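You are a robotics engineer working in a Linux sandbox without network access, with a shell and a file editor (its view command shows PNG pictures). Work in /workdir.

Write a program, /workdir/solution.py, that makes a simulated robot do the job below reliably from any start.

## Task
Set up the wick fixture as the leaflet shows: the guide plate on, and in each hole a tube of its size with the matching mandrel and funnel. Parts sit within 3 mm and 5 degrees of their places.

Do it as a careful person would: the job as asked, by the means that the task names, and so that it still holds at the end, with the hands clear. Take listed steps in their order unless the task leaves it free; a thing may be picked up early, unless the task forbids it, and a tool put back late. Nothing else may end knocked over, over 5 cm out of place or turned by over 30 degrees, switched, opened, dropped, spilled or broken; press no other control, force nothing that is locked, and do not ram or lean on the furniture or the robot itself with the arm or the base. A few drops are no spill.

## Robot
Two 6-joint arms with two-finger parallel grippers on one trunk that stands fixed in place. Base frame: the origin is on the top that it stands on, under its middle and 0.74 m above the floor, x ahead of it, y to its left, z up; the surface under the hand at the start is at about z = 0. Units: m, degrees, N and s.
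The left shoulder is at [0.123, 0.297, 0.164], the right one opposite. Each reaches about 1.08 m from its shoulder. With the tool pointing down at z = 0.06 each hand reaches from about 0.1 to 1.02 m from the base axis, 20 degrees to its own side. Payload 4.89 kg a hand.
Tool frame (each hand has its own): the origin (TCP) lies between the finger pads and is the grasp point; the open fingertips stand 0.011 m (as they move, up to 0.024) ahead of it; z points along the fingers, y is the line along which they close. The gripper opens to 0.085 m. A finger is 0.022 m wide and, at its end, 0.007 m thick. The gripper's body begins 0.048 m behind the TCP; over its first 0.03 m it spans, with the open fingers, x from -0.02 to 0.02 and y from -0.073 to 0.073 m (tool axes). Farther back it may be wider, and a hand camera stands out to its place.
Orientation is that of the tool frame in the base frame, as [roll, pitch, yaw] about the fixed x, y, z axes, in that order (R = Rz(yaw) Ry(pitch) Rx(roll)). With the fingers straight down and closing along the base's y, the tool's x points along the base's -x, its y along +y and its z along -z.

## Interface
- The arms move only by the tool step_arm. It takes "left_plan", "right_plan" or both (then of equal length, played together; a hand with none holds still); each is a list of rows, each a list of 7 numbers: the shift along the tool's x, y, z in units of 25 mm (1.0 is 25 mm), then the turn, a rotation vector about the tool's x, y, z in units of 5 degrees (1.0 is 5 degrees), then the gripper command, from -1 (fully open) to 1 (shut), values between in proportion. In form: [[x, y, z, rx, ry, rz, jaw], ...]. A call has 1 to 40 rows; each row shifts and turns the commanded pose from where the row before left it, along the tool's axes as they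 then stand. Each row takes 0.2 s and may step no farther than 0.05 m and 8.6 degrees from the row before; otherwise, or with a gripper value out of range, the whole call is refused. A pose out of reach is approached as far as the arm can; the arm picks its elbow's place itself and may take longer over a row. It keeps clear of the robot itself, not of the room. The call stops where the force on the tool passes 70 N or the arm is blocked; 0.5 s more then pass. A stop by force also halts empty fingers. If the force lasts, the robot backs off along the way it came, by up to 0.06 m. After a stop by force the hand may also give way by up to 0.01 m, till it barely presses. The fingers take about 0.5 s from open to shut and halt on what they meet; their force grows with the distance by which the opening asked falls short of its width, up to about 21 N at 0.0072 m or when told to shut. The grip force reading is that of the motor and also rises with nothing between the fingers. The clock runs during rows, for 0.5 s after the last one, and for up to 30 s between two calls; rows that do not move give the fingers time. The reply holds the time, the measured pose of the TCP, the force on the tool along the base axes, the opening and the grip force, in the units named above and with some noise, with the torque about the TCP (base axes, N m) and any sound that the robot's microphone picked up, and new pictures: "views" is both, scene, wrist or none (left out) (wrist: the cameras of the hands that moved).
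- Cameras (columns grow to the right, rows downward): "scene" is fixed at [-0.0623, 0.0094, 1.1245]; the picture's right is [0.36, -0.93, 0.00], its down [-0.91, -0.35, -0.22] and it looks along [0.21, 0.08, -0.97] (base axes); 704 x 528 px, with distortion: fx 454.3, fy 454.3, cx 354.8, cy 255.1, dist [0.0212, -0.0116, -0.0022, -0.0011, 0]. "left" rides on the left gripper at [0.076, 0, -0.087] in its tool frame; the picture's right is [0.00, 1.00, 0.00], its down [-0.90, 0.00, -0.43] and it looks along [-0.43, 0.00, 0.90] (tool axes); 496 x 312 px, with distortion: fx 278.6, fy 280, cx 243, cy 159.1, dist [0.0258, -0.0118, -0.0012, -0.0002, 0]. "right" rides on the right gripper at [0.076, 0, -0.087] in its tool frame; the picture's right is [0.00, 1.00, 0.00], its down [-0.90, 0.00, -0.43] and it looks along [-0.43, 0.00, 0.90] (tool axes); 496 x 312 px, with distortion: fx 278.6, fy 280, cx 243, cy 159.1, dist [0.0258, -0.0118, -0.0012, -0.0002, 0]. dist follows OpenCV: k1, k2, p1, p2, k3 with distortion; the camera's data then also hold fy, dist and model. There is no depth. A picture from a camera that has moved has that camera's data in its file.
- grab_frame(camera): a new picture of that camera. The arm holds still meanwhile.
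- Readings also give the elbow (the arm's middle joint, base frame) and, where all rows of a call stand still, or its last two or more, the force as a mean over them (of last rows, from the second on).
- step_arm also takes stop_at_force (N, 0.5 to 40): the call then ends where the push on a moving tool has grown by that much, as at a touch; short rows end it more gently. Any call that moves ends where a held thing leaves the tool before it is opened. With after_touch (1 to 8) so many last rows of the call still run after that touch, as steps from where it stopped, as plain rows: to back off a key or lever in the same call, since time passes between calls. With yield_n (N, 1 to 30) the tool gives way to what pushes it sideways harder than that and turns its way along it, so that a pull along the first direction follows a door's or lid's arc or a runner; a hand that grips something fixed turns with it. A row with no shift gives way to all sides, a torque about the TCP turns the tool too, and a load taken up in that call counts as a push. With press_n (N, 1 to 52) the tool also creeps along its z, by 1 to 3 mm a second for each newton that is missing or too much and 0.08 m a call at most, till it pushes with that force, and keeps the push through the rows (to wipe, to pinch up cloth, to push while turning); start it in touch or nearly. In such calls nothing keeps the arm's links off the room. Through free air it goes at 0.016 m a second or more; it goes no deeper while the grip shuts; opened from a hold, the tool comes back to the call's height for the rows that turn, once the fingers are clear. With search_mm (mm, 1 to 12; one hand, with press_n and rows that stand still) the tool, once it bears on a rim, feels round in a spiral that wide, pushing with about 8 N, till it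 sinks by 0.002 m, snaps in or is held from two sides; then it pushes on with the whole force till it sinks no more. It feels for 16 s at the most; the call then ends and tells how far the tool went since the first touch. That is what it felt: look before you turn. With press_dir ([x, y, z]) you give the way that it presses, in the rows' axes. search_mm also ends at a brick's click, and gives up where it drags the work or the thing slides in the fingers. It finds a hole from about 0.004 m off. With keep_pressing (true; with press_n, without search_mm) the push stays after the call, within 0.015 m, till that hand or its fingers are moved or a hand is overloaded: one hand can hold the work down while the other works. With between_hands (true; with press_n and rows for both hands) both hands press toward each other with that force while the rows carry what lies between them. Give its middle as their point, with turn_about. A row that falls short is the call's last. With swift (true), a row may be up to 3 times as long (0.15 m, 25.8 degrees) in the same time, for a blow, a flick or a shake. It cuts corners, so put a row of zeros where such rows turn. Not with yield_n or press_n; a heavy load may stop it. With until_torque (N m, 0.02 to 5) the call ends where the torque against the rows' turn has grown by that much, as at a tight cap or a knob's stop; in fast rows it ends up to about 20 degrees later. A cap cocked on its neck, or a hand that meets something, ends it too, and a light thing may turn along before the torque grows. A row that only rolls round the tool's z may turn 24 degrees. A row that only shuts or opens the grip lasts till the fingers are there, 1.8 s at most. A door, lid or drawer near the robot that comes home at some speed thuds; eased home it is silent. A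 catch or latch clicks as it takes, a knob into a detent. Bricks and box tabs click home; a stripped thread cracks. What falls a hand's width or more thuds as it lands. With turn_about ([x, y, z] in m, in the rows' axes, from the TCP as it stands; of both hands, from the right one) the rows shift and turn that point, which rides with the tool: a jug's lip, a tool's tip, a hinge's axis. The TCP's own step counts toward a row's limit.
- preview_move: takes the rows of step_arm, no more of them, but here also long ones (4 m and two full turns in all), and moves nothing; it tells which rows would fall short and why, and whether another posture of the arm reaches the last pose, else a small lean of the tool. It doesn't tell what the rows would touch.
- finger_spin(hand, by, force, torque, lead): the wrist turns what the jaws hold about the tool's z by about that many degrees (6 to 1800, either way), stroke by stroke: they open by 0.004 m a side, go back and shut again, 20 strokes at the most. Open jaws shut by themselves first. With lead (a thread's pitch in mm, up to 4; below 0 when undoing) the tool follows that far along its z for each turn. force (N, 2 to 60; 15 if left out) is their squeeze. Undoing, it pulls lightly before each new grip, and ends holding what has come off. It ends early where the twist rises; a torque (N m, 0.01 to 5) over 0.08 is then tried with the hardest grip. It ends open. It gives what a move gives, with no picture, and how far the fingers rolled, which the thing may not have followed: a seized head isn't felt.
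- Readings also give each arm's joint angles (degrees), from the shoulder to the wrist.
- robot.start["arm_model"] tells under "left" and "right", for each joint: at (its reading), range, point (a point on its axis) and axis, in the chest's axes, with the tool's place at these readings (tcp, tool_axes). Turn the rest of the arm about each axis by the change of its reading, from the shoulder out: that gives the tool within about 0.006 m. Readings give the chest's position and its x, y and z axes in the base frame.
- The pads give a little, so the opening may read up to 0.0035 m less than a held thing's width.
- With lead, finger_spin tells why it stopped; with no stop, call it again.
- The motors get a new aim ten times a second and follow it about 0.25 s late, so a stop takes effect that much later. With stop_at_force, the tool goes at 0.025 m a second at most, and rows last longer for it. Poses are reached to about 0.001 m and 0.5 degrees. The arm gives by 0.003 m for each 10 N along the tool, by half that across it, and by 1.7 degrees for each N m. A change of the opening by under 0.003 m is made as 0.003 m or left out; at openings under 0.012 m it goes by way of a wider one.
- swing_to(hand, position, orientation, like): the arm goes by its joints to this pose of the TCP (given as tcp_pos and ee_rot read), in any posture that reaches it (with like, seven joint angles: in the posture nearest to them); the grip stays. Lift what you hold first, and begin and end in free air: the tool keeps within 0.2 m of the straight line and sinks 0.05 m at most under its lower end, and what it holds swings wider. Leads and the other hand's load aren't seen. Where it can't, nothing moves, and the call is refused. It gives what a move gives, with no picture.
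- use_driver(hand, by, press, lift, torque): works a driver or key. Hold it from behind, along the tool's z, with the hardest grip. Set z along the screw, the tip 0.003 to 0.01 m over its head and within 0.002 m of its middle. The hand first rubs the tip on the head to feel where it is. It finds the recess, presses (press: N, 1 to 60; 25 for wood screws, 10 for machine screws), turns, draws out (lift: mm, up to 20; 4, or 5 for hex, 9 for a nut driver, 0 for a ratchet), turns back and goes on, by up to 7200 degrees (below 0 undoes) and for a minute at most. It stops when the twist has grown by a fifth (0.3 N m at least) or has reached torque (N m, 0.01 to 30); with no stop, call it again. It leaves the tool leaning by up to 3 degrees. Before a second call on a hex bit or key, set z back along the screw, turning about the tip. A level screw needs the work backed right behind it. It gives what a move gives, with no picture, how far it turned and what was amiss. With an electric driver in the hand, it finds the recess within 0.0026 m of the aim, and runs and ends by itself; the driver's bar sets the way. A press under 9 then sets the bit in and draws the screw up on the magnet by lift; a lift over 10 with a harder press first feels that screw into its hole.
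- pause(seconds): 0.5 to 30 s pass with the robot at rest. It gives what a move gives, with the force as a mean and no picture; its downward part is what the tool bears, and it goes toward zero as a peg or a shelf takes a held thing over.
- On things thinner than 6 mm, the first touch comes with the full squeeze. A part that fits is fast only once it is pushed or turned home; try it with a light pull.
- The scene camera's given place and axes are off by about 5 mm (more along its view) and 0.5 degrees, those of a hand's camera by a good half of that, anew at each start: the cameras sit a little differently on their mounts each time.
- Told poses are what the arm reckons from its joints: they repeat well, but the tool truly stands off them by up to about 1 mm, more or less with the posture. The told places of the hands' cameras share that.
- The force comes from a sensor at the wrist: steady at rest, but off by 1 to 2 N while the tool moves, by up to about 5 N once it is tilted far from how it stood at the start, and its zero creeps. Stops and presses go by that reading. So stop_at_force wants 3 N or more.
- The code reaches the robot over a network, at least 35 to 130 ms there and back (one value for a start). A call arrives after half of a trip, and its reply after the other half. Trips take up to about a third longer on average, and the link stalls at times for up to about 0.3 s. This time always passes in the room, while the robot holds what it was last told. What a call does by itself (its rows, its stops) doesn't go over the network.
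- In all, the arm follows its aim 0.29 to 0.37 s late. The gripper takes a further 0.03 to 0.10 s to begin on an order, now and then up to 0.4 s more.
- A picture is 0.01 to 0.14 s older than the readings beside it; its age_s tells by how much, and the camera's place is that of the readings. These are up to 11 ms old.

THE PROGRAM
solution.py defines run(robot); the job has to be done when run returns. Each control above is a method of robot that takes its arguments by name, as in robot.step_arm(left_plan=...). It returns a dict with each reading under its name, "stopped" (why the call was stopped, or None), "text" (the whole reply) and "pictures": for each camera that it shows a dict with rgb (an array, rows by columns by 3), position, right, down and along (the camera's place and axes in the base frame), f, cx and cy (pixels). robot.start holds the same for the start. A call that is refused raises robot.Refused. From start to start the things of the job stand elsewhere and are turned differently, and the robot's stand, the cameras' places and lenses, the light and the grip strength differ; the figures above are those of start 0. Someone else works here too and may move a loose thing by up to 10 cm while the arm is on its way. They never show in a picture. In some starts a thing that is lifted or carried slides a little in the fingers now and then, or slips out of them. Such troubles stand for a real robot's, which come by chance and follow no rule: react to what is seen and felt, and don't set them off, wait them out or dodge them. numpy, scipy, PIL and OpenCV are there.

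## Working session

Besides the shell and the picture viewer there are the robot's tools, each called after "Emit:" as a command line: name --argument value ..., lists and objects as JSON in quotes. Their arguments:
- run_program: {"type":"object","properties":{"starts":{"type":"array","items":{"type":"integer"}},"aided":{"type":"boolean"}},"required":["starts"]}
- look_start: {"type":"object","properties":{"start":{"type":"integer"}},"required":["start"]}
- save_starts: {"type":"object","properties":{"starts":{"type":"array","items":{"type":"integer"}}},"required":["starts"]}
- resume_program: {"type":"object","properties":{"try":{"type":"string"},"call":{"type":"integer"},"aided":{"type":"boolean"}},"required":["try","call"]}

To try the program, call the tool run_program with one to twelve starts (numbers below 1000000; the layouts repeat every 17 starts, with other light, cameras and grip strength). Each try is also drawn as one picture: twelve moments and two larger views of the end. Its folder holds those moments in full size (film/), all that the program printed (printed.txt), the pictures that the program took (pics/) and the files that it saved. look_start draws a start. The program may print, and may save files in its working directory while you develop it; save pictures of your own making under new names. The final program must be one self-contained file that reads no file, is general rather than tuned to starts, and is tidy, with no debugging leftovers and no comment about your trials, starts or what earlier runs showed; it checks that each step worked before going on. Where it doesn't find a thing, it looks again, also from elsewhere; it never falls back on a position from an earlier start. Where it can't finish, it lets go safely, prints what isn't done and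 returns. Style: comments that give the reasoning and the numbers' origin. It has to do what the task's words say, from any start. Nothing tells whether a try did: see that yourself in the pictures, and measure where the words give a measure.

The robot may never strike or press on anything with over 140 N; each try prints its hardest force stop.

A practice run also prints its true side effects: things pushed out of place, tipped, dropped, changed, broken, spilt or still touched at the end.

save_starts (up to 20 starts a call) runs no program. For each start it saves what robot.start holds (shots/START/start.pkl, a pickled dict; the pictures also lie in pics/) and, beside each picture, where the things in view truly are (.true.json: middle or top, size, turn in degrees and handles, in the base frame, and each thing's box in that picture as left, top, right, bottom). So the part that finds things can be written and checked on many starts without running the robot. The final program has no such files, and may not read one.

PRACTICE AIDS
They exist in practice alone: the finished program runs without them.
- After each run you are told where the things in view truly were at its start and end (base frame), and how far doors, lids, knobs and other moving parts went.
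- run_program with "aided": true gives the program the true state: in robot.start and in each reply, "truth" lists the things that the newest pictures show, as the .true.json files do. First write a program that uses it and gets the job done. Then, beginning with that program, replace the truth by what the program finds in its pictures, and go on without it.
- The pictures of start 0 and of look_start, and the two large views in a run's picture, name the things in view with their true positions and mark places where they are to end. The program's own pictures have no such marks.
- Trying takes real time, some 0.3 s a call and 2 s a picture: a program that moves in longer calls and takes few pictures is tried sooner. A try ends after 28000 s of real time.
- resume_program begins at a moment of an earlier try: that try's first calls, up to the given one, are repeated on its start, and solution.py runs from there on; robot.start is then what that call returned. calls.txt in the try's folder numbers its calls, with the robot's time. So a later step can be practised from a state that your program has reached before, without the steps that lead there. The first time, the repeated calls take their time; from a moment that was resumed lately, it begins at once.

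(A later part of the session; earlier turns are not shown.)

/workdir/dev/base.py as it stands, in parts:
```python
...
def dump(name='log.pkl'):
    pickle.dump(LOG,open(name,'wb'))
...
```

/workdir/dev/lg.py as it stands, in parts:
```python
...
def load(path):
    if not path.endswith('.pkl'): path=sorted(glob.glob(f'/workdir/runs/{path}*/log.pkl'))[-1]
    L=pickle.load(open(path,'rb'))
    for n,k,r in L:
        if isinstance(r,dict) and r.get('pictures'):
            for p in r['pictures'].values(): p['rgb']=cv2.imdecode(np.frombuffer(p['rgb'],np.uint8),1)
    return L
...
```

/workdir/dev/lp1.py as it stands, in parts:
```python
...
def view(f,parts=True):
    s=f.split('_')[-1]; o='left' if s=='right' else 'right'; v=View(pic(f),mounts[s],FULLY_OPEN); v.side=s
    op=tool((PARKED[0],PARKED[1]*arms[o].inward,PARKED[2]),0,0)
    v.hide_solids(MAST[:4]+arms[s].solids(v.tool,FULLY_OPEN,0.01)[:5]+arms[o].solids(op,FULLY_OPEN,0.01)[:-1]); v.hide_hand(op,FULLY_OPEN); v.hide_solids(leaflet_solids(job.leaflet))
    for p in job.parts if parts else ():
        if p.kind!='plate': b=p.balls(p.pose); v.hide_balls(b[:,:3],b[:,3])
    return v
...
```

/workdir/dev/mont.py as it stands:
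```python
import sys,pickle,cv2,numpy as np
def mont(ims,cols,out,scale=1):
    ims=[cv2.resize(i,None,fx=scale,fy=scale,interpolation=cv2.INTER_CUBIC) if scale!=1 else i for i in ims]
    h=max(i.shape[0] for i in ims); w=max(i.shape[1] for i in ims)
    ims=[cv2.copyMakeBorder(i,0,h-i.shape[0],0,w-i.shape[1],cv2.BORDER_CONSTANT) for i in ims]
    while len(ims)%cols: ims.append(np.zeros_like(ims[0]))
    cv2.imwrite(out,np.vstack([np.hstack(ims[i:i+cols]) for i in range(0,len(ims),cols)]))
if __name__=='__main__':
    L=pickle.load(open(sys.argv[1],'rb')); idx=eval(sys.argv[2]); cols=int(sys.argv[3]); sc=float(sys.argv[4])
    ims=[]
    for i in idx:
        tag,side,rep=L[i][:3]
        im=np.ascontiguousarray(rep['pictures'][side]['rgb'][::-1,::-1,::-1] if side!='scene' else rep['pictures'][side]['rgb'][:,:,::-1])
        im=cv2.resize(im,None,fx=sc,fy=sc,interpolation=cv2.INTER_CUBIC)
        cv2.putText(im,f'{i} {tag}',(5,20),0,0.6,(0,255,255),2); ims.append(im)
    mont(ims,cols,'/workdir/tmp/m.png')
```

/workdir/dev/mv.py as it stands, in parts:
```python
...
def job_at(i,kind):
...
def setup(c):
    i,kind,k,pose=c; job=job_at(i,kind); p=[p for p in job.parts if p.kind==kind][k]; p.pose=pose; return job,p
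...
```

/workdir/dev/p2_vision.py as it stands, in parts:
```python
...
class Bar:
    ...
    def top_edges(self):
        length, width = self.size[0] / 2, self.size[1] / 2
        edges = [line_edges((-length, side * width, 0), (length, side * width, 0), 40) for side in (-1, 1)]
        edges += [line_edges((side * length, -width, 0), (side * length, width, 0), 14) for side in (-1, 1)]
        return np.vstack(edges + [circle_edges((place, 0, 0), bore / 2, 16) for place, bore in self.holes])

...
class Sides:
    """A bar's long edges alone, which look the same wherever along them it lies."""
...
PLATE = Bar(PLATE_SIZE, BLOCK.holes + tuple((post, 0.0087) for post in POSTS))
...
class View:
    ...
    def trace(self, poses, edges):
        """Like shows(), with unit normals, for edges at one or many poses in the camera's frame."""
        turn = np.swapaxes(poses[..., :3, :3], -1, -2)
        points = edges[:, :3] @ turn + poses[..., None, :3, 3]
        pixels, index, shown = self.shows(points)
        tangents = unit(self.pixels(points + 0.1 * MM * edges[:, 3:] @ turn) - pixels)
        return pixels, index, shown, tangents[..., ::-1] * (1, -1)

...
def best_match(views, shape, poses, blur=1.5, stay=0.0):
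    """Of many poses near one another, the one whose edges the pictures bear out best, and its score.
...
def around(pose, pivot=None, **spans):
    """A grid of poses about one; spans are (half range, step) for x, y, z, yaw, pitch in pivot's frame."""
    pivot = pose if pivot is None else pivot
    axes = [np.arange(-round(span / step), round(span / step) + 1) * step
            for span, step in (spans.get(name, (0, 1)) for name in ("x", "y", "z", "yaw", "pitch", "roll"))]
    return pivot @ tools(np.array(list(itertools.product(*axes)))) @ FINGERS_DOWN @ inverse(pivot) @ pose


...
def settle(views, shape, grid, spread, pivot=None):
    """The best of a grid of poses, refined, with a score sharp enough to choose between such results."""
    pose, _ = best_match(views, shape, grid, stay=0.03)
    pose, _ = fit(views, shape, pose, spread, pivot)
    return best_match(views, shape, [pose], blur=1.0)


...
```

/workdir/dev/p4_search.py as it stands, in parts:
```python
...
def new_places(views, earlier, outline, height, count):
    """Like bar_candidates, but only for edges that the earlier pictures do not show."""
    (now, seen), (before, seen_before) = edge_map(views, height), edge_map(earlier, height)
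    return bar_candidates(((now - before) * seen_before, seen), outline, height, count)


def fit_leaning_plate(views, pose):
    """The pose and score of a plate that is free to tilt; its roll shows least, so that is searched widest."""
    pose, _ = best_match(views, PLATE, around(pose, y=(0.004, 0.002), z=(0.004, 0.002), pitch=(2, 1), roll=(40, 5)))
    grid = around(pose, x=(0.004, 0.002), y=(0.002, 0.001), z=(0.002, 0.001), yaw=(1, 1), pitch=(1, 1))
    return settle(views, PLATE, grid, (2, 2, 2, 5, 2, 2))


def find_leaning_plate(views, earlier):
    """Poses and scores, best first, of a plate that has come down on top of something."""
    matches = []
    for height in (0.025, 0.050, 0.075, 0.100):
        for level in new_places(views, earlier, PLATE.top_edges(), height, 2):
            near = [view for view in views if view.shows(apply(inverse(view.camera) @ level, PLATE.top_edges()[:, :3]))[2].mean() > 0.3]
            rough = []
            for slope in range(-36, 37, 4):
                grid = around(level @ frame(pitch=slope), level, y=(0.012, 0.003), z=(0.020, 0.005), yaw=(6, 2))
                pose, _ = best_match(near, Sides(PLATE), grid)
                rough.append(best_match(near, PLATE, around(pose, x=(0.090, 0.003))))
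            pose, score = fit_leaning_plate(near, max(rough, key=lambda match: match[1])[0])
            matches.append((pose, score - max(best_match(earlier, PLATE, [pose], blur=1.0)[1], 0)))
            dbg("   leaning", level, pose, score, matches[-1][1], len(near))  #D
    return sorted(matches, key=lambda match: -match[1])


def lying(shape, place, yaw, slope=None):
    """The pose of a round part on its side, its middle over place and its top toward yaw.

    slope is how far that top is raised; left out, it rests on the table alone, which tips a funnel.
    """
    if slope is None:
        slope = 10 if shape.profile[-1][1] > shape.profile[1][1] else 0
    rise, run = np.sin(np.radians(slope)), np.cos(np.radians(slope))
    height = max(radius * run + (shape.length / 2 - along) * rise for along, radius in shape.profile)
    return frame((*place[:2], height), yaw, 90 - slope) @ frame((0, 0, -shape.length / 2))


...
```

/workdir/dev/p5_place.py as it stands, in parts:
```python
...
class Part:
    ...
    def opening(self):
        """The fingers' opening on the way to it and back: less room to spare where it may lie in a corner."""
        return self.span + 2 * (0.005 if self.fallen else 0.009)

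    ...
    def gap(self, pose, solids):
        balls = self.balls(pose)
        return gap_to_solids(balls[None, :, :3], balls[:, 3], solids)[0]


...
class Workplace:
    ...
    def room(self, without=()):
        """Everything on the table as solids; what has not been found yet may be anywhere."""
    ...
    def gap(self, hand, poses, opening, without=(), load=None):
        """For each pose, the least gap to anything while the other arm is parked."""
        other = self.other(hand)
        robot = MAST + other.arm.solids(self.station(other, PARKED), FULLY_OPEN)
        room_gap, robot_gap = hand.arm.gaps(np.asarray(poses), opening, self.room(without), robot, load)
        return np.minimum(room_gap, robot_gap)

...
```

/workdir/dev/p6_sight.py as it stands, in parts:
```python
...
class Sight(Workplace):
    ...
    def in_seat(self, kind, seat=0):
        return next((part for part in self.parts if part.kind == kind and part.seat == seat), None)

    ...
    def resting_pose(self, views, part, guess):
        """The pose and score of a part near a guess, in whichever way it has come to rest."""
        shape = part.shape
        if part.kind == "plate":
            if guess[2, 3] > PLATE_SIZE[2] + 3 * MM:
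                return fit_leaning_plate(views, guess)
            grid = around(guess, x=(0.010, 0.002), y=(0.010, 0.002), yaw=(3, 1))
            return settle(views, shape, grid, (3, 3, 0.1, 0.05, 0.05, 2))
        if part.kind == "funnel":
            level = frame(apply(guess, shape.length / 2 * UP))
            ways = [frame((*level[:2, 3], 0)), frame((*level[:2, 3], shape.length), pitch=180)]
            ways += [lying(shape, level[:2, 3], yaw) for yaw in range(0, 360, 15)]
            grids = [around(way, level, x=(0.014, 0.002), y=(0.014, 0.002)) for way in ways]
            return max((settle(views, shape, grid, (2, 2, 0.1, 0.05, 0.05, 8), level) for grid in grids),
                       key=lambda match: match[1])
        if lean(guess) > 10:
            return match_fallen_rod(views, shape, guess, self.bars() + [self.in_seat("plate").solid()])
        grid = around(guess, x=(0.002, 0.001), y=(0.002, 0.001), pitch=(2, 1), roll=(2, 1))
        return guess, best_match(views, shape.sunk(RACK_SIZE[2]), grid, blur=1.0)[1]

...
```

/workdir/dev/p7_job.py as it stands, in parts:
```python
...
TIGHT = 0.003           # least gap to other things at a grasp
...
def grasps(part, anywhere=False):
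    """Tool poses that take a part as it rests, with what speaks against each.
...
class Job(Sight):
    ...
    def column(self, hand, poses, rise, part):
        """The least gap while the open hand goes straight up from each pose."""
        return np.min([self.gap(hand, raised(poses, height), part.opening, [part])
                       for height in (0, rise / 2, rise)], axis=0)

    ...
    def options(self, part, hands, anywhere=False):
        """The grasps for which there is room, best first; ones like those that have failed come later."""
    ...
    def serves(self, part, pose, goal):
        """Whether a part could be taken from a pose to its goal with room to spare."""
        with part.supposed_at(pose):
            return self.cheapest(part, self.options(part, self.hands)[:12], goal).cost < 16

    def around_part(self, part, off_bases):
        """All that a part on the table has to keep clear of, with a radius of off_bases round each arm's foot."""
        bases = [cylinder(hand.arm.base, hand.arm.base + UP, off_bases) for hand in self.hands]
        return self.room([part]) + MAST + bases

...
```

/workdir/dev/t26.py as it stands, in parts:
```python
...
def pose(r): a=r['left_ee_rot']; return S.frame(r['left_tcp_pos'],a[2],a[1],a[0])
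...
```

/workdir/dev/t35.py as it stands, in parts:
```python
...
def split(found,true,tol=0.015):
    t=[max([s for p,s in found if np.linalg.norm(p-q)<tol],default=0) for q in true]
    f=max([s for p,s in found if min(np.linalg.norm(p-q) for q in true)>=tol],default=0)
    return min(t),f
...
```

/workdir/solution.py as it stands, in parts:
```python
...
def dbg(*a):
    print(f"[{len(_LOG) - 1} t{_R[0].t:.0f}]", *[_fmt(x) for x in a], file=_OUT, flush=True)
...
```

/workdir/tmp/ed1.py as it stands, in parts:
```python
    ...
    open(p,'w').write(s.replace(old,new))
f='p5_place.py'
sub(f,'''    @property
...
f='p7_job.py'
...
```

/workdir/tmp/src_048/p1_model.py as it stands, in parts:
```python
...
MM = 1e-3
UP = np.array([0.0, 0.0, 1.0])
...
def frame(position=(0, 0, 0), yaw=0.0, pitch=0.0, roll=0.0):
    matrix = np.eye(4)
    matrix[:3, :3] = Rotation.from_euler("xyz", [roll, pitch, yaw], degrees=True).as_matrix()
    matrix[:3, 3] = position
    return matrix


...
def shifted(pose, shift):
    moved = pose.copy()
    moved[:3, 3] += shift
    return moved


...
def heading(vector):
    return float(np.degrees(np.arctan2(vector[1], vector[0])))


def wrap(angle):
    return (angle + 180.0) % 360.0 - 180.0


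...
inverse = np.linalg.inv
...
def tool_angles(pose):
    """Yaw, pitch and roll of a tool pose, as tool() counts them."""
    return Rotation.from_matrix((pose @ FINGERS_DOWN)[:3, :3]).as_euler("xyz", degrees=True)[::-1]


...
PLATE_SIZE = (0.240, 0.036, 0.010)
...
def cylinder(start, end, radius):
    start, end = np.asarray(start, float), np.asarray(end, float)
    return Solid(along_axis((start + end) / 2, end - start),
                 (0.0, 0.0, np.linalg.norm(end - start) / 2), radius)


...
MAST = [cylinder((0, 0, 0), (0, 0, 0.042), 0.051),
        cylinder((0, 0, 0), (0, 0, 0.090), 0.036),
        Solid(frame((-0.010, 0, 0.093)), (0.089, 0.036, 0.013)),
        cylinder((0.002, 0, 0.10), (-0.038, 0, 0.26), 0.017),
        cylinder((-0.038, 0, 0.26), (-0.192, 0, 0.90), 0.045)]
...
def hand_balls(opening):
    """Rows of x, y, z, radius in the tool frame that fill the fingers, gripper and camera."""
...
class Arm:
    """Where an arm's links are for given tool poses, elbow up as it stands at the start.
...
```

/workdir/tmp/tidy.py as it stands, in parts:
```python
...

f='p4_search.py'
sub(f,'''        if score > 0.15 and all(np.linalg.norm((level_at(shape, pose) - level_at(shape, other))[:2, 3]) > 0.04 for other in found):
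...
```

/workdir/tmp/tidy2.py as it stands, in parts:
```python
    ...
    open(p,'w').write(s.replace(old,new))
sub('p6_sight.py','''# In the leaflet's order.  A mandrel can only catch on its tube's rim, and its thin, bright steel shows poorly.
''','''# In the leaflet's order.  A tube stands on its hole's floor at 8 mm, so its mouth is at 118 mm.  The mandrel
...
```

Emit:
run_program --starts '[17,27,44,22,31,61,18,25]' --aided true

```text
start 17: the program ran to its end; ended at 474 s after 350 calls; force stops 0; side effects: none; picture: runs/051_start17/film.png
truly, at the start (base frame, m): guide plate middle [0.229, 0.441, 0.005], turned 104.0 degrees; wide copper tube middle [0.4, 0.472, 0.06], turned -90.0 degrees; thick mandrel middle [0.4, -0.043, 0.068], turned -90.0 degrees; wide funnel middle [0.26, 0.162, 0.016], turned 50.0 degrees; narrow copper tube middle [0.4, 0.517, 0.06], turned -90.0 degrees; thin mandrel middle [0.4, -0.134, 0.068], turned -90.0 degrees; narrow funnel middle [0.247, 0.22, 0.016], turned 139.0 degrees; narrow copper tube middle [0.4, 0.382, 0.06], turned -90.0 degrees; thin mandrel middle [0.401, -0.179, 0.068], turned -90.0 degrees; narrow funnel middle [0.091, -0.213, 0.016], turned 26.0 degrees; wide copper tube middle [0.4, 0.427, 0.06], turned -90.0 degrees; thick mandrel middle [0.4, -0.088, 0.068], turned -90.0 degrees; wide funnel middle [0.326, -0.076, 0.016], turned 112.0 degrees; wick leaflet middle [0.567, 0.169, 0.133], turned -83.0 degrees
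truly, at the end (base frame, m): guide plate middle [0.34, 0.169, 0.067], turned -90.0 degrees; wide copper tube middle [0.4, 0.472, 0.06], turned -90.0 degrees; thick mandrel middle [0.4, -0.043, 0.068], turned -90.0 degrees; wide funnel middle [0.26, 0.162, 0.016], turned 50.0 degrees; thin mandrel middle [0.4, -0.134, 0.068], turned -90.0 degrees; narrow funnel middle [0.247, 0.22, 0.016], turned 139.0 degrees; narrow copper tube middle [0.4, 0.382, 0.06], turned -90.0 degrees; thin mandrel middle [0.401, -0.179, 0.068], turned -90.0 degrees; narrow funnel middle [0.091, -0.213, 0.016], turned 26.0 degrees; wide copper tube middle [0.4, 0.427, 0.06], turned -90.0 degrees; thick mandrel middle [0.4, -0.088, 0.068], turned -90.0 degrees; wide funnel middle [0.326, -0.076, 0.016], turned 112.0 degrees
plate: INJECTED: the held thing left the tool
plate: INJECTED: the held thing left the tool
plate: the plate is not where it was
plate: INJECTED: the held thing left the tool
plate: INJECTED: the held thing left the tool
Not in place: tube, tube, tube, tube, mandrel, mandrel, mandrel, mandrel, wide funnel, wide funnel, narrow funnel, narrow funnel
calls 351 pics 95 sim 473.8 cpu 87

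start 27: the program ran to its end; ended at 384 s after 253 calls; force stops 0; side effects: none; picture: runs/051_start27/film.png
truly, at the start (base frame, m): guide plate middle [0.333, 0.568, 0.005], turned -177.0 degrees; wide copper tube middle [0.4, 0.422, 0.06], turned -90.0 degrees; thick mandrel middle [0.4, -0.093, 0.068], turned -90.0 degrees; wide funnel middle [0.085, -0.038, 0.016], turned -29.0 degrees; narrow copper tube middle [0.4, 0.467, 0.06], turned -90.0 degrees; thin mandrel middle [0.4, -0.184, 0.068], turned -90.0 degrees; narrow funnel middle [0.418, 0.037, 0.016], turned 112.0 degrees; thin mandrel middle [0.401, -0.229, 0.068], turned -90.0 degrees; narrow funnel middle [0.556, -0.138, 0.016], turned 37.0 degrees; wide copper tube middle [0.4, 0.377, 0.06], turned -90.0 degrees; thick mandrel middle [0.4, -0.138, 0.068], turned -90.0 degrees; wide funnel middle [0.221, 0.186, 0.016], turned 86.0 degrees; wick leaflet middle [0.579, 0.107, 0.133], turned -90.0 degrees
truly, at the end (base frame, m): guide plate middle [0.273, 0.133, 0.005], turned -94.0 degrees; wide copper tube middle [0.4, 0.422, 0.06], turned -90.0 degrees; thick mandrel middle [0.4, -0.093, 0.068], turned -90.0 degrees; wide funnel middle [0.085, -0.038, 0.016], turned -29.0 degrees; narrow copper tube middle [0.4, 0.467, 0.06], turned -90.0 degrees; thin mandrel middle [0.4, -0.184, 0.068], turned -90.0 degrees; narrow funnel middle [0.418, 0.037, 0.016], turned 112.0 degrees; narrow copper tube middle [0.4, 0.332, 0.06], turned -90.0 degrees; thin mandrel middle [0.401, -0.229, 0.068], turned -90.0 degrees; narrow funnel middle [0.556, -0.138, 0.016], turned 37.0 degrees; wide copper tube middle [0.4, 0.377, 0.06], turned -90.0 degrees; thick mandrel middle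 [0.4, -0.138, 0.068], turned -90.0 degrees; wide funnel middle [0.221, 0.186, 0.016], turned 86.0 degrees
plate: INJECTED: the held thing left the tool
plate: no hand can take the plate where it is
plate: no hand can take the plate where it is
plate: no hand can take the plate where it is
plate: no hand can take the plate where it is
plate: no hand can take the plate where it is
plate: no hand can take the plate where it is
plate: no hand can take the plate where it is
plate: no hand can take the plate where it is
plate: no hand can take the plate where it is
plate: no hand can take the plate where it is
plate: no hand can take the plate where it is
plate: no hand can take the plate where it is
plate: no hand can take the plate where it is
Not in place: tube, tube, tube, tube, mandrel, mandrel, mandrel, mandrel, plate, wide funnel, wide funnel, narrow funnel, narrow funnel
calls 254 pics 76 sim 383.5 cpu 49

start 44: the program ran to its end; ended at 154 s after 131 calls; force stops 0; side effects: none; picture: runs/051_start44/film.png
truly, at the start (base frame, m): guide plate middle [0.333, 0.568, 0.005], turned -177.0 degrees; wide copper tube middle [0.4, 0.423, 0.06], turned -90.0 degrees; thick mandrel middle [0.4, -0.092, 0.068], turned -90.0 degrees; wide funnel middle [0.085, -0.038, 0.016], turned -29.0 degrees; narrow copper tube middle [0.4, 0.467, 0.06], turned -90.0 degrees; thin mandrel middle [0.4, -0.184, 0.068], turned -90.0 degrees; narrow funnel middle [0.418, 0.037, 0.016], turned 112.0 degrees; narrow copper tube middle [0.4, 0.332, 0.06], turned -90.0 degrees; thin mandrel middle [0.401, -0.228, 0.068], turned -90.0 degrees; narrow funnel middle [0.556, -0.138, 0.016], turned 37.0 degrees; wide copper tube middle [0.4, 0.378, 0.06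], turned -90.0 degrees; thick mandrel middle [0.4, -0.137, 0.068], turned -90.0 degrees; wide funnel middle [0.221, 0.187, 0.016], turned 86.0 degrees; wick leaflet middle [0.579, 0.107, 0.133], turned -90.0 degrees
truly, at the end (base frame, m): guide plate middle [0.347, 0.309, 0.005], turned 130.0 degrees; wide copper tube middle [0.4, 0.423, 0.06], turned -90.0 degrees; thick mandrel middle [0.4, -0.092, 0.068], turned -90.0 degrees; wide funnel middle [0.085, -0.038, 0.016], turned -29.0 degrees; narrow copper tube middle [0.4, 0.467, 0.06], turned -90.0 degrees; thin mandrel middle [0.4, -0.184, 0.068], turned -90.0 degrees; narrow funnel middle [0.418, 0.037, 0.016], turned 112.0 degrees; narrow copper tube middle [0.4, 0.332, 0.06], turned -90.0 degrees; thin mandrel middle [0.401, -0.228, 0.068], turned -90.0 degrees; wide copper tube middle [0.4, 0.378, 0.06], turned -90.0 degrees; thick mandrel middle [0.4, -0.137, 0.068], turned -90.0 degrees; wide funnel middle [0.221, 0.187, 0.016], turned 86.0 degrees; wick leaflet middle [0.579, 0.107, 0.133], turned -90.0 degrees
plate: INJECTED: the held thing left the tool
CRASH UnboundLocalError: cannot access local variable 'edges' where it is not associated with a value
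calls 132 pics 37 sim 153.4 cpu 29

start 22: the program ran to its end; ended at 514 s after 356 calls; force stops 0; side effects: wick guide was dropped, not set down; picture: runs/051_start22/film.png
truly, at the start (base frame, m): guide plate middle [0.49, 0.275, 0.005], turned 67.0 degrees; wide copper tube middle [0.4, 0.222, 0.06], turned -90.0 degrees; thick mandrel middle [0.4, -0.293, 0.068], turned -90.0 degrees; wide funnel middle [0.515, -0.442, 0.016], turned 10.0 degrees; narrow copper tube middle [0.4, 0.267, 0.06], turned -90.0 degrees; thin mandrel middle [0.4, -0.384, 0.068], turned -90.0 degrees; narrow copper tube middle [0.4, 0.132, 0.06], turned -90.0 degrees; thin mandrel middle [0.401, -0.429, 0.068], turned -90.0 degrees; narrow funnel middle [0.303, -0.309, 0.016], turned 162.0 degrees; wide copper tube middle [0.4, 0.177, 0.06], turned -90.0 degrees; thick mandrel middle [0.4, -0.338, 0.068], turned -90.0 degrees; wide funnel middle [0.41, 0.014, 0.016], turned 40.0 degrees; wick leaflet middle [0.576, -0.099, 0.133], turned -86.0 degrees
truly, at the end (base frame, m): guide plate middle [0.34, -0.081, 0.067], turned -90.0 degrees; wide copper tube middle [0.4, 0.222, 0.06], turned -90.0 degrees; thick mandrel middle [0.4, -0.293, 0.068], turned -90.0 degrees; wide funnel middle [0.515, -0.442, 0.016], turned 10.0 degrees; narrow copper tube middle [0.4, 0.267, 0.06], turned -90.0 degrees; thin mandrel middle [0.4, -0.384, 0.068], turned -90.0 degrees; narrow copper tube middle [0.4, 0.132, 0.06], turned -90.0 degrees; thin mandrel middle [0.401, -0.429, 0.068], turned -90.0 degrees; narrow funnel middle [0.303, -0.309, 0.016], turned 162.0 degrees; wide copper tube middle [0.4, 0.177, 0.06], turned -90.0 degrees; thick mandrel middle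 [0.4, -0.338, 0.068], turned -90.0 degrees; wide funnel middle [0.47, 0.128, 0.012], turned 60.0 degrees
plate: INJECTED: the held thing left the tool
plate: INJECTED: the held thing left the tool
plate: INJECTED: the held thing left the tool
plate: INJECTED: the held thing left the tool
Not in place: tube, tube, tube, tube, mandrel, mandrel, mandrel, mandrel, wide funnel, wide funnel, narrow funnel, narrow funnel
calls 357 pics 94 sim 513.8 cpu 84

start 31: the program ran to its end; ended at 506 s after 341 calls; force stops 0; side effects: none; picture: runs/051_start31/film.png
truly, at the start (base frame, m): wide copper tube middle [0.35, 0.372, 0.06], turned -90.0 degrees; thick mandrel middle [0.35, -0.143, 0.068], turned -90.0 degrees; wide funnel middle [0.272, -0.162, 0.016], turned 19.0 degrees; narrow copper tube middle [0.35, 0.417, 0.06], turned -90.0 degrees; thin mandrel middle [0.35, -0.234, 0.068], turned -90.0 degrees; narrow funnel middle [0.128, -0.263, 0.016], turned 169.0 degrees; narrow copper tube middle [0.35, 0.282, 0.06], turned -90.0 degrees; thin mandrel middle [0.351, -0.278, 0.068], turned -90.0 degrees; narrow funnel middle [0.19, -0.231, 0.016], turned -153.0 degrees; wide copper tube middle [0.35, 0.327, 0.06], turned -90.0 degrees; thick mandrel middle [0.35, -0.188, 0.068], turned -90.0 degrees; wide funnel middle [0.137, 0.087, 0.016], turned 119.0 degrees; starter kit leaflet middle [0.851, -0.45, 0.133], turned 90.0 degrees; wick leaflet middle [0.54, 0.017, 0.133], turned -90.0 degrees
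truly, at the end (base frame, m): guide plate middle [0.29, 0.07, 0.067], turned -90.0 degrees; wide copper tube middle [0.35, 0.372, 0.06], turned -90.0 degrees; thick mandrel middle [0.35, -0.143, 0.068], turned -90.0 degrees; wide funnel middle [0.272, -0.162, 0.016], turned 19.0 degrees; narrow copper tube middle [0.35, 0.417, 0.06], turned -90.0 degrees; thin mandrel middle [0.35, -0.234, 0.068], turned -90.0 degrees; narrow funnel middle [0.128, -0.263, 0.016], turned 169.0 degrees; narrow copper tube middle [0.35, 0.282, 0.06], turned -90.0 degrees; thin mandrel middle [0.351, -0.278, 0.068], turned -90.0 degrees; narrow funnel middle [0.19, -0.231, 0.016], turned -153.0 degrees; wide copper tube middle [0.35, 0.327, 0.06], turned -90.0 degrees; thick mandrel middle [0.35, -0.188, 0.068], turned -90.0 degrees; wide funnel middle [0.137, 0.087, 0.016], turned 119.0 degrees
plate: INJECTED: the held thing left the tool
plate: INJECTED: the held thing left the tool
plate: INJECTED: the held thing left the tool
plate: INJECTED: the held thing left the tool
Not in place: tube, tube, tube, tube, mandrel, mandrel, mandrel, mandrel, wide funnel, wide funnel, narrow funnel, narrow funnel
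calls 342 pics 94 sim 506.3 cpu 95

start 61: the program ran to its end; ended at 251 s after 183 calls; force stops 0; side effects: none; picture: runs/051_start61/film.png
truly, at the start (base frame, m): wide copper tube middle [0.4, 0.422, 0.06], turned -90.0 degrees; thick mandrel middle [0.4, -0.093, 0.068], turned -90.0 degrees; wide funnel middle [0.085, -0.038, 0.016], turned -29.0 degrees; narrow copper tube middle [0.4, 0.467, 0.06], turned -90.0 degrees; thin mandrel middle [0.4, -0.184, 0.068], turned -90.0 degrees; narrow funnel middle [0.418, 0.037, 0.016], turned 112.0 degrees; narrow copper tube middle [0.4, 0.332, 0.06], turned -90.0 degrees; thin mandrel middle [0.401, -0.229, 0.068], turned -90.0 degrees; narrow funnel middle [0.556, -0.138, 0.016], turned 37.0 degrees; wide copper tube middle [0.4, 0.377, 0.06], turned -90.0 degrees; thick mandrel middle [0.4, -0.138, 0.068], turned -90.0 degrees; wide funnel middle [0.221, 0.186, 0.016], turned 86.0 degrees; wick leaflet middle [0.579, 0.107, 0.133], turned -90.0 degrees
truly, at the end (base frame, m): guide plate middle [0.356, 0.343, 0.049], turned -128.0 degrees; wide copper tube middle [0.398, 0.425, 0.06], turned -105.0 degrees; thick mandrel middle [0.4, -0.093, 0.068], turned -90.0 degrees; wide funnel middle [0.085, -0.038, 0.016], turned -29.0 degrees; narrow copper tube middle [0.4, 0.467, 0.06], turned -90.0 degrees; thin mandrel middle [0.4, -0.184, 0.068], turned -90.0 degrees; narrow funnel middle [0.418, 0.037, 0.016], turned 112.0 degrees; narrow copper tube middle [0.4, 0.332, 0.06], turned -90.0 degrees; thin mandrel middle [0.401, -0.229, 0.068], turned -90.0 degrees; narrow funnel middle [0.556, -0.138, 0.016], turned 37.0 degrees; wide copper tube middle [0.402, 0.375,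 0.06], turned -75.0 degrees; thick mandrel middle [0.4, -0.138, 0.068], turned -90.0 degrees; wide funnel middle [0.221, 0.186, 0.016], turned 86.0 degrees; wick leaflet middle [0.579, 0.107, 0.133], turned -90.0 degrees
plate: INJECTED: the held thing left the tool
CRASH RuntimeError: lost
calls 184 pics 52 sim 250.9 cpu 71

start 18: the program ran to its end; ended at 401 s after 299 calls; force stops 0; side effects: none; picture: runs/051_start18/film.png
truly, at the start (base frame, m): guide plate middle [0.172, 0.247, 0.005], turned 133.0 degrees; wide copper tube middle [0.4, 0.273, 0.06], turned -90.0 degrees; thick mandrel middle [0.4, -0.242, 0.068], turned -90.0 degrees; wide funnel middle [0.256, 0.042, 0.016], turned 47.0 degrees; narrow copper tube middle [0.4, 0.317, 0.06], turned -90.0 degrees; thin mandrel middle [0.4, -0.334, 0.068], turned -90.0 degrees; narrow funnel middle [0.204, -0.263, 0.016], turned -136.0 degrees; narrow copper tube middle [0.4, 0.182, 0.06], turned -90.0 degrees; thin mandrel middle [0.401, -0.378, 0.068], turned -90.0 degrees; narrow funnel middle [0.321, -0.408, 0.016], turned 20.0 degrees; wide copper tube middle [0.4, 0.228, 0.06], turned -90.0 degrees; thick mandrel middle [0.4, -0.287, 0.068], turned -90.0 degrees; wide funnel middle [0.579, -0.28, 0.016], turned -96.0 degrees; wick leaflet middle [0.573, 0.029, 0.133], turned -86.0 degrees
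truly, at the end (base frame, m): guide plate middle [0.34, -0.03, 0.067], turned -90.0 degrees; wide copper tube middle [0.4, 0.273, 0.06], turned -90.0 degrees; thick mandrel middle [0.4, -0.242, 0.068], turned -90.0 degrees; wide funnel middle [0.245, 0.037, 0.016], turned 34.0 degrees; narrow copper tube middle [0.4, 0.317, 0.06], turned -90.0 degrees; thin mandrel middle [0.4, -0.334, 0.068], turned -90.0 degrees; narrow funnel middle [0.204, -0.263, 0.016], turned -136.0 degrees; narrow copper tube middle [0.4, 0.182, 0.06], turned -90.0 degrees; thin mandrel middle [0.401, -0.378, 0.068], turned -90.0 degrees; narrow funnel middle [0.321, -0.408, 0.016], turned 20.0 degrees; wide copper tube middle [0.4, 0.228, 0.06], turned -90.0 degrees; thick mandrel middle [0.4, -0.287, 0.068], turned -90.0 degrees; wide funnel middle [0.579, -0.28, 0.016], turned -96.0 degrees
plate: INJECTED: the held thing left the tool
plate: INJECTED: the held thing left the tool
plate: INJECTED: the held thing left the tool
plate: INJECTED: the held thing left the tool
Not in place: tube, tube, tube, tube, mandrel, mandrel, mandrel, mandrel, wide funnel, wide funnel, narrow funnel, narrow funnel
calls 300 pics 77 sim 401.0 cpu 62

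start 25: the program ran to its end; ended at 418 s after 311 calls; force stops 0; side effects: none; picture: runs/051_start25/film.png
truly, at the start (base frame, m): guide plate middle [0.141, 0.161, 0.005], turned 91.0 degrees; wide copper tube middle [0.4, 0.273, 0.06], turned -90.0 degrees; thick mandrel middle [0.4, -0.242, 0.068], turned -90.0 degrees; wide funnel middle [0.414, -0.11, 0.016], turned -82.0 degrees; narrow copper tube middle [0.4, 0.317, 0.06], turned -90.0 degrees; thin mandrel middle [0.4, -0.334, 0.068], turned -90.0 degrees; narrow funnel middle [0.285, 0.163, 0.016], turned 98.0 degrees; narrow copper tube middle [0.4, 0.182, 0.06], turned -90.0 degrees; thin mandrel middle [0.401, -0.378, 0.068], turned -90.0 degrees; narrow funnel middle [0.243, -0.067, 0.016], turned -57.0 degrees; wide copper tube middle [0.4, 0.228, 0.06], turned -90.0 degrees; thick mandrel middle [0.4, -0.287, 0.068], turned -90.0 degrees; wide funnel middle [0.417, 0.029, 0.016], turned 84.0 degrees; wick leaflet middle [0.574, -0.082, 0.133], turned -96.0 degrees
truly, at the end (base frame, m): guide plate middle [0.34, -0.03, 0.067], turned -90.0 degrees; wide copper tube middle [0.4, 0.273, 0.06], turned -90.0 degrees; thick mandrel middle [0.4, -0.242, 0.068], turned -90.0 degrees; wide funnel middle [0.414, -0.11, 0.016], turned -82.0 degrees; narrow copper tube middle [0.4, 0.317, 0.06], turned -90.0 degrees; thin mandrel middle [0.4, -0.334, 0.068], turned -90.0 degrees; narrow funnel middle [0.285, 0.163, 0.016], turned 98.0 degrees; narrow copper tube middle [0.4, 0.182, 0.06], turned -90.0 degrees; thin mandrel middle [0.401, -0.378, 0.068], turned -90.0 degrees; narrow funnel middle [0.17, 0.004, 0.016], turned -168.0 degrees; wide copper tube middle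 [0.4, 0.228, 0.06], turned -90.0 degrees; thick mandrel middle [0.4, -0.287, 0.068], turned -90.0 degrees; wide funnel middle [0.418, 0.027, 0.016], turned 111.0 degrees
plate: INJECTED: the held thing left the tool
plate: INJECTED: the held thing left the tool
plate: INJECTED: the held thing left the tool
plate: INJECTED: the held thing left the tool
Not in place: tube, tube, tube, tube, mandrel, mandrel, mandrel, mandrel, wide funnel, wide funnel, narrow funnel, narrow funnel
calls 312 pics 83 sim 418.4 cpu 66
```

```bash
cd /workdir && for s in 44 61; do echo == $s; grep -v -E "racks|funnel|calibrated|located|plan " runs/051_start$s/debug.txt | tail -n +4 | cut -c1-260 | tail -32; done; echo == 27; grep -E "examined" runs/051_start27/debug.txt | head -3 | cut -c1-170; echo == 22;  grep -E "DROP|examined" runs/051_start22/debug.txt | tail -3 | cut -c1-170; echo == 17; grep -B8 -A3 "not where" runs/051_start17/debug.txt | cut -c1-200; python - <<'EOF'
import cv2,sys,glob; sys.path.insert(0,'dev')
from mont import mont
ims=[cv2.imread(sorted(glob.glob(f'runs/051_start{s}/film/*.png'))[-1])[60:330,150:480] for s in (27,44,61)]
mont(ims,3,'tmp/m.png',1.5)
EOF
```

```text
== 44
[131 t153]    leaning [337.0,296.0,50.0][134.0,0.0,0.0] [343.9,303.0,30.2][134.4,-16.6,-16.4] 0.3475 0.3144 4
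[131 t153]    leaning [361.0,329.0,75.0][132.0,0.0,0.0] [351.2,324.8,49.6][137.9,21.6,0.1] 0.3026 0.2695 4
[131 t153] Traceback (most recent call last):
  File "solution.py", line 2262, in run
    (_resumed if RESUME else _real_run)(_R[0])
    ~~~~~~~~~~~~~~~~~~~~~~~~~~~~~~~~~~~^^^^^^^
  File "solution.py", line 2087, in run
    job.work()
    ~~~~~~~~^^
  File "solution.py", line 2256, in <lambda>
    Job.work = lambda self: self.finish(next(p for p in self.parts if p.kind == "plate"))
                            ~~~~~~~~~~~^^^^^^^^^^^^^^^^^^^^^^^^^^^^^^^^^^^^^^^^^^^^^^^^^^
  File "solution.py", line 2065, in finish
    self.find_again(part, near_seat)
    ~~~~~~~~~~~~~~~^^^^^^^^^^^^^^^^^
  File "solution.py", line 2250, in _find2
    try: _f(self, part, near_seat)
         ~~^^^^^^^^^^^^^^^^^^^^^^^
  File "solution.py", line 1623, in find_again
    if any(self.examine(part, guess) for guess in self.guesses(views, part)):
                                                  ~~~~~~~~~~~~^^^^^^^^^^^^^
  File "solution.py", line 1589, in guesses
    matches = find_bars(self.of_table(views), PLATE)[:3] + find_leaning_plate(views, self.first_views)[:1]
                                                           ~~~~~~~~~~~~~~~~~~^^^^^^^^^^^^^^^^^^^^^^^^^
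  File "solution.py", line 930, in find_leaning_plate
    pose, _ = best_match(near, Sides(PLATE), grid)
              ~~~~~~~~~~^^^^^^^^^^^^^^^^^^^^^^^^^^
  File "solution.py", line 556, in best_match
    moved = (poses - poses[len(poses) // 2])[:, :3] @ np.column_stack([edges[::10, :3], np.ones(len(edges[::10]))]).T
                                                                       ^^^^^
UnboundLocalError: cannot access local variable 'edges' where it is not associated with a value

== 61
[172 t201]    leaning [361.0,329.0,100.0][48.0,0.0,0.0] [313.4,273.9,96.6][52.9,-12.0,-33.7] 0.1444 0.1371 6
[172 t201]    leaning [319.0,266.0,100.0][54.0,0.0,0.0] [350.4,311.5,116.4][52.0,-17.2,32.5] 0.1657 0.1513 8
[172 t201]   guesses [357.0,116.0,10.0][90.0,-0.0,0.0] 0.4998 -0.0065 [410.0,-140.0,10.0][92.0,-0.0,-0.0] 0.3541 -0.0065 [316.5,289.9,10.0][46.0,0.0,0.0] 0.3155 -0.0065 [519.5,213.2,93.2][92.5,29.7,11.0] 0.3125 0.07396
[183 t251] examined plate [518.2,211.6,95.6][92.4,26.0,-21.4] 33.15 0.12 3 T[guide [164.1,-133.4,42.4] tilt 113 yaw -128.0]
[183 t251] Traceback (most recent call last):
  File "solution.py", line 2250, in _find2
    try: _f(self, part, near_seat)
         ~~^^^^^^^^^^^^^^^^^^^^^^^
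  File "solution.py", line 1626, in find_again
    raise Setback(f"the {part} is not to be found")
<run_path>.Setback: the plate is not to be found

During handling of the above exception, another exception occurred:

Traceback (most recent call last):
  File "solution.py", line 2262, in run
    (_resumed if RESUME else _real_run)(_R[0])
    ~~~~~~~~~~~~~~~~~~~~~~~~~~~~~~~~~~~^^^^^^^
  File "solution.py", line 2087, in run
    job.work()
    ~~~~~~~~^^
  File "solution.py", line 2256, in <lambda>
    Job.work = lambda self: self.finish(next(p for p in self.parts if p.kind == "plate"))
                            ~~~~~~~~~~~^^^^^^^^^^^^^^^^^^^^^^^^^^^^^^^^^^^^^^^^^^^^^^^^^^
  File "solution.py", line 2065, in finish
    self.find_again(part, near_seat)
    ~~~~~~~~~~~~~~~^^^^^^^^^^^^^^^^^
  File "solution.py", line 2252, in _find2
    if "to be found" in str(e): raise RuntimeError("lost")
                                ^^^^^^^^^^^^^^^^^^^^^^^^^^
RuntimeError: lost

== 27
[96 t114] examined plate [337.5,122.5,87.1][89.8,0.1,0.0] 0.07268 0.03751 3 T[guide [64.5,-10.5,77.1] tilt 0 yaw -94.0]
[105 t125] examined plate [333.3,568.6,10.1][2.7,-0.0,-0.0] 0.03521 -0.003595 3 T[guide [60.3,435.6,0.1] tilt 0 yaw -94.0]
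[143 t185] examined plate [273.4,133.5,10.0][85.5,-0.0,0.0] 0.003847 0.8615 3 T[guide [0.4,0.5,0.0] tilt 0 yaw -94.0]
== 22
[285 t407] examined plate [336.9,-81.8,87.1][90.0,0.1,-0.0] 0.05402 0.06921 3 T[guide [-73.1,-96.8,77.1] tilt 0 yaw -58.0]
[297 t429] examined plate [386.9,55.1,10.2][128.9,-0.0,0.0] 0.01049 0.2025 3 T[guide [-23.1,40.1,0.2] tilt 0 yaw -58.0]
[334 t488] examined plate [409.7,14.3,10.0][122.2,0.0,0.0] 0.008462 0.886 3 T[guide [-0.3,-0.7,0.0] tilt 0 yaw -58.0]
== 17
[194 t233]    leaning [316.0,371.0,75.0][166.0,0.0,0.0] [313.2,361.1,47.6][170.5,8.8,41.9] 0.3562 0.3552 4
[194 t233]    leaning [283.0,377.0,75.0][166.0,0.0,0.0] [314.6,355.9,34.9][164.0,-15.3,13.4] 0.3957 0.3957 4
[194 t233]    leaning [319.0,380.0,100.0][166.0,0.0,0.0] [334.6,365.0,72.0][164.1,-13.4,18.3] 0.2168 0.214 4
[194 t233]    leaning [289.0,386.0,100.0][166.0,0.0,0.0] [323.9,363.5,60.6][159.9,-24.6,21.0] 0.2861 0.2851 4
[194 t233]   guesses [307.7,351.4,10.0][169.0,-0.0,0.0] 0.8558 0.001528 [357.9,196.0,10.0][89.0,-0.0,0.0] 0.466 -0.0065 [591.0,-545.0,10.0][2.0,-0.0,0.0] 0.3394 0.3328 [309.7,350.8,15.4][169.0,1.7,0.7
[205 t269] examined plate [310.4,353.7,10.0][169.0,-0.0,-0.0] 0.007503 0.5276 3 T[guide [0.4,1.7,-4.0] tilt 2 yaw 169.0]
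[205 t269] plan plate left 5.975 [0.3104,0.3537,0.0254] [-10.988,0.0072,0.002] None
[209 t273]   located plate [311.1,351.6,10.0][168.1,-0.0,-0.0] 0.3951 T[guide [1.1,-0.4,-4.0] tilt 2 yaw 169.0]
[209 t273] SETBACK plate the plate is not where it was T[guide [1.1,-0.4,-4.0] tilt 2 yaw 169.0]
[220 t291] examined plate [310.6,353.8,10.1][169.1,-0.0,-0.0] 0.01542 0.5267 3 T[guide [0.6,1.8,-3.9] tilt 2 yaw 169.0]
[220 t291] plan plate left 7.377 [0.3106,0.3538,0.0254] [169.1103,-0.0148,-0.0042] None
[224 t297]   located plate [308.5,353.1,10.1][168.8,-0.0,-0.0] 0.6774 T[guide [-1.5,1.1,-3.9] tilt 2 yaw 169.0]
```

View /workdir/tmp/m.png

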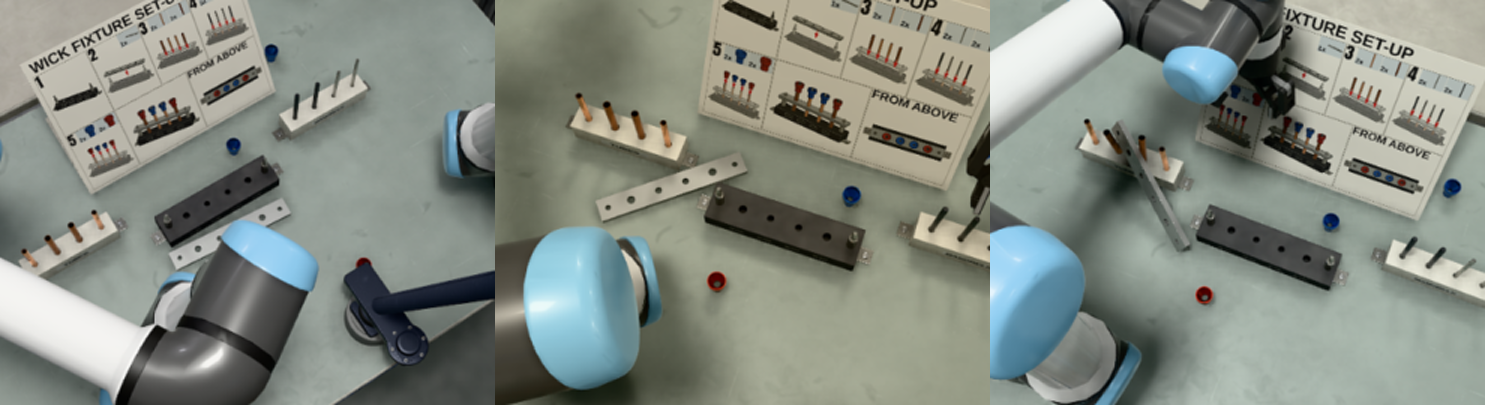

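```bash
cd /workdir/dev && cat > lp2.py <<'EOF'
exec(open('/workdir/dev/mv.py').read().split("if __name__")[0])
job=job_at(10,'plate'); p=job.in_seat('plate',None); p.pose=frame((0.2734,0.1335,0.01),85.5)
poses,costs=grasps(p,True)
for h in job.hands:
    g=job.column(h,poses,p.approach,p); k=np.argsort(-g)[:4]; print(h.side,[(round(g[i]*1000,1),np.round((inverse(p.pose)@poses[i])[0,3],3),np.round(tool_angles(poses[i])[:2]).tolist()) for i in k])
O=job.options(p,job.hands,True); print(len(O))
print(hand_balls(0.054)[:16].round(4).tolist())
# flat plates anywhere around the carry: how many have a plan?
def cases2(i,n):
    job=job_at(i,'plate'); p=job.in_seat('plate',None); rng=np.random.default_rng(i); out=[]
    S=job.room([p])+MAST+[cylinder(h.arm.base,h.arm.base+UP,0.076) for h in job.hands]
    while len(out)<n:
        t=rng.uniform()**0.6; c=(1-t)*p.pose[:2,3]+t*job.block[:2,3]+rng.normal(0,0.04,2)
        y0=heading(p.pose[:2,0]); pose=frame((*c,0.01),y0+t*(wrap(2*(90-y0))/2)+rng.normal(0,15))
        if p.gap(pose,S)>-0.0004: out.append((i,'plate',0,pose))
    return out
C=[c for i in range(17) for c in cases2(i,12)]; pickle.dump(C,open('/workdir/tmp/flat_cases.pkl','wb'))
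R=Pool(2).map(one,C,2); print({r:R.count(r) for r in set(R)})
for c,r in zip(C,R):
    if r=='none':
        job,p=setup(c); print(c[0],np.round((c[3]-job.block)[:2,3],3),round(heading(c[3][:2,0])),len(job.options(p,job.hands,True)))
EOF
timeout 560 python lp2.py
```

```text
left [(np.float64(2.5), np.float64(-0.111), [-94.0, 30.0]), (np.float64(2.4), np.float64(-0.11), [86.0, -25.0]), (np.float64(1.3), np.float64(-0.102), [-94.0, -15.0]), (np.float64(1.3), np.float64(-0.102), [86.0, 15.0])]
right [(np.float64(2.5), np.float64(-0.111), [-94.0, 30.0]), (np.float64(2.4), np.float64(-0.11), [86.0, -25.0]), (np.float64(1.3), np.float64(-0.102), [-94.0, -15.0]), (np.float64(1.3), np.float64(-0.102), [86.0, 15.0])]
0
[[-0.007, -0.031, 0.0157, 0.0045], [-0.007, -0.031, 0.0082, 0.0045], [0.0, -0.031, 0.0157, 0.0045], [0.0, -0.031, 0.0082, 0.0045], [0.007, -0.031, 0.0157, 0.0045], [0.007, -0.031, 0.0082, 0.0045], [-0.004, -0.035, -0.0028, 0.008], [0.004, -0.035, -0.0028, 0.008], [0.0, -0.038, -0.0178, 0.013], [0.0, -0.042, -0.0348, 0.017], [0.0, -0.0474, -0.06, 0.023], [0.0, -0.045, -0.082, 0.023], [-0.007, 0.031, 0.0157, 0.0045], [-0.007, 0.031, 0.0082, 0.0045], [0.0, 0.031, 0.0157, 0.0045], [0.0, 0.031, 0.0082, 0.0045]]
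{'ok': 180, 'none': 3, 'stop': 21}
3 [-0.056  0.103] 68 84
4 [ 0.054 -0.01 ] -87 0
16 [-0.056  0.038] 91 3
```

```bash
cd /workdir/dev && python - <<'EOF'
def sub(f,a,b):
    s=open(f).read(); assert s.count(a)==1,(f,a,s.count(a)); open(f,'w').write(s.replace(a,b))
s=open('p4_search.py').read(); a=s.index('def find_leaning_plate'); b=s.index('def lying(')
s=s[:a]+'''def match_leaning_plate(views, level):
    """The pose and score of a plate within a few centimetres of a level frame, at whatever slope."""
    rough = []
    # On a rack's edge with one end on the table, it slides off before it gets steeper than this.
    for slope in range(-36, 37, 4):
        grid = around(level @ frame(pitch=slope), level, y=(0.012, 0.003), z=(0.020, 0.005), yaw=(6, 2))
        pose, _ = best_match(views, Sides(PLATE), grid)
        rough.append(best_match(views, PLATE, around(pose, x=(0.090, 0.003))))
    return fit_leaning_plate(views, max(rough, key=lambda match: match[1])[0])


def find_leaning_plate(views, earlier):
    """Poses and scores, best first, of a plate that has come down on something since the earlier pictures."""
    outline, matches = PLATE.top_edges(), []
    for height in (0.025, 0.050, 0.075, 0.100):     # from leaning on the block to lying on its pins
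        for level in new_places(views, earlier, outline, height, 2):
            near = [view for view in views if view.trace(inverse(view.camera) @ level, outline)[2].mean() > 0.3]
            if len(near) > 1:       # one picture cannot tell a height
                pose, score = match_leaning_plate(near, level)
                matches.append((pose, score - max(best_match(earlier, PLATE, [pose], blur=1.0)[1], 0)))
                dbg("   leaning", level, pose, score, matches[-1][1], len(near))  #D
    return sorted(matches, key=lambda match: -match[1])


'''+s[b:]
s=s.replace("    # On a rack's edge with one end on the table, it slides off before it gets steeper than this.\n    for slope in range(-36, 37, 4):\n","    for slope in range(-36, 37, 4):     # from the table up to the top of a rod in its rack is 30 degrees\n")
open('p4_search.py','w').write(s)
sub('p6_sight.py','''            if guess[2, 3] > PLATE_SIZE[2] + 3 * MM:
                return fit_leaning_plate(views, guess)
            grid = around(guess, x=(0.010, 0.002), y=(0.010, 0.002), yaw=(3, 1))
            return settle(views, shape, grid, (3, 3, 0.1, 0.05, 0.05, 2))
''','''            on_table = frame((*guess[:2, 3], PLATE_SIZE[2]), heading(guess[:2, 0]))
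            grid = around(on_table, x=(0.010, 0.002), y=(0.010, 0.002), yaw=(3, 1))
            flat, leaning = settle(views, shape, grid, (3, 3, 0.1, 0.05, 0.05, 2)), fit_leaning_plate(views, guess)
            dbg("  flat, leaning", *flat, *leaning)  #D
            # With more freedom any outline fits a little better, so a leaning pose has to fit clearly better.
            return leaning if leaning[1] > flat[1] + 0.1 else flat
''')
sub('p5_place.py','''        """The fingers' opening on the way to it and back: less room to spare where it may lie in a corner."""
        return self.span + 2 * (0.005 if self.fallen else 0.009)''','''        """The fingers' opening on the way to it and back: less room to spare where it may lie in a corner."""
        return self.span + 2 * (0.005 if self.fallen or self.kind == "plate" else 0.009)''')
EOF
cat > lp3.py <<'EOF'
exec(open('/workdir/dev/mv.py').read().split("if __name__")[0])
C=pickle.load(open('/workdir/tmp/flat_cases.pkl','rb'))+[(10,'plate',0,frame((0.2734,0.1335,0.01),85.5))]
R=Pool(2).map(one,C,2); print({r:R.count(r) for r in set(R)},R[-1])
for c,r in zip(C,R):
    if r=='none':
        job,p=setup(c); print(c[0],np.round((c[3]-job.block)[:2,3],3),round(heading(c[3][:2,0])),len(job.options(p,job.hands,True)),[np.round((f.pose-job.block)[:2,3],2).tolist() for f in job.parts if f.kind=='funnel'])
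EOF
timeout 560 python lp3.py
```

```text
{'none': 3, 'stop': 16, 'ok': 186} stop
3 [-0.056  0.103] 68 92 [[0.09, -0.08], [-0.19, -0.21], [-0.25, -0.1], [-0.13, 0.02]]
4 [ 0.054 -0.01 ] -87 0 [[-0.03, -0.33], [-0.19, 0.05], [0.02, -0.43], [-0.07, -0.06]]
16 [-0.056  0.038] 91 3 [[0.07, -0.07], [-0.1, 0.04], [-0.01, -0.34], [-0.18, -0.01]]
```

```bash
cd /workdir/dev && cat > lp4.py <<'EOF'
exec(open('/workdir/dev/mv.py').read().split("if __name__")[0])
C=pickle.load(open('/workdir/tmp/flat_cases.pkl','rb'))
for c in C:
    job,p=setup(c); rel=np.round((c[3]-job.block)[:2,3],3).tolist()
    if rel not in ([-0.056,0.103],[-0.056,0.038]): continue
    goal=job.goal(job.block,p,0); O=job.options(p,job.hands,True)[:40]; S=job.around_part(p,Arm.BASE_RADIUS); least=min(p.gap(p.pose,S)-MM,0.006)
    print(c[0],'gap',p.gap(p.pose,S),sorted({(o.hand.side[0],round((inverse(p.pose)@o.grasp)[0,3],2)) for o in O}))
    for turn in range(0,360,30):
        way=frame(yaw=heading(p.pose[:2,0])+turn)[:3,0]; out=''
        for d in np.arange(0.01,0.25,0.01):
            st=shifted(p.pose,d*way)
            if p.gap(st,S)<=least: out+='#'; break
            if not job.serves(p,st,goal): out+='.'; continue
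            out+='P' if any(job.column(o.hand,[shifted(o.grasp,l*way) for l in np.linspace(0,d,8)],p.approach,p).min()>TIGHT for o in O[:6]) else 's'
            if out.endswith('PPP'): break
        print(turn,out)
EOF
timeout 560 python lp4.py
```

```text
3 gap 0.0007401449004052754 [('l', np.float64(-0.06)), ('l', np.float64(0.06)), ('l', np.float64(0.07)), ('l', np.float64(0.08)), ('l', np.float64(0.09)), ('l', np.float64(0.1)), ('r', np.float64(0.06)), ('r', np.float64(0.07)), ('r', np.float64(0.08)), ('r', np.float64(0.09)), ('r', np.float64(0.1))]
0 #
30 .#
60 #
90 #
120 #
150 .#
180 ..#
210 #
240 #
270 #
300 #
330 #
16 gap 0.005571188002489172 [('l', np.float64(0.11)), ('r', np.float64(0.11))]
0 .......sssssssssssssssss
30 .#
60 #
90 #
120 #
150 .#
180 ...............sssssssss
210 #
240 #
270 #
300 #
330 #
```

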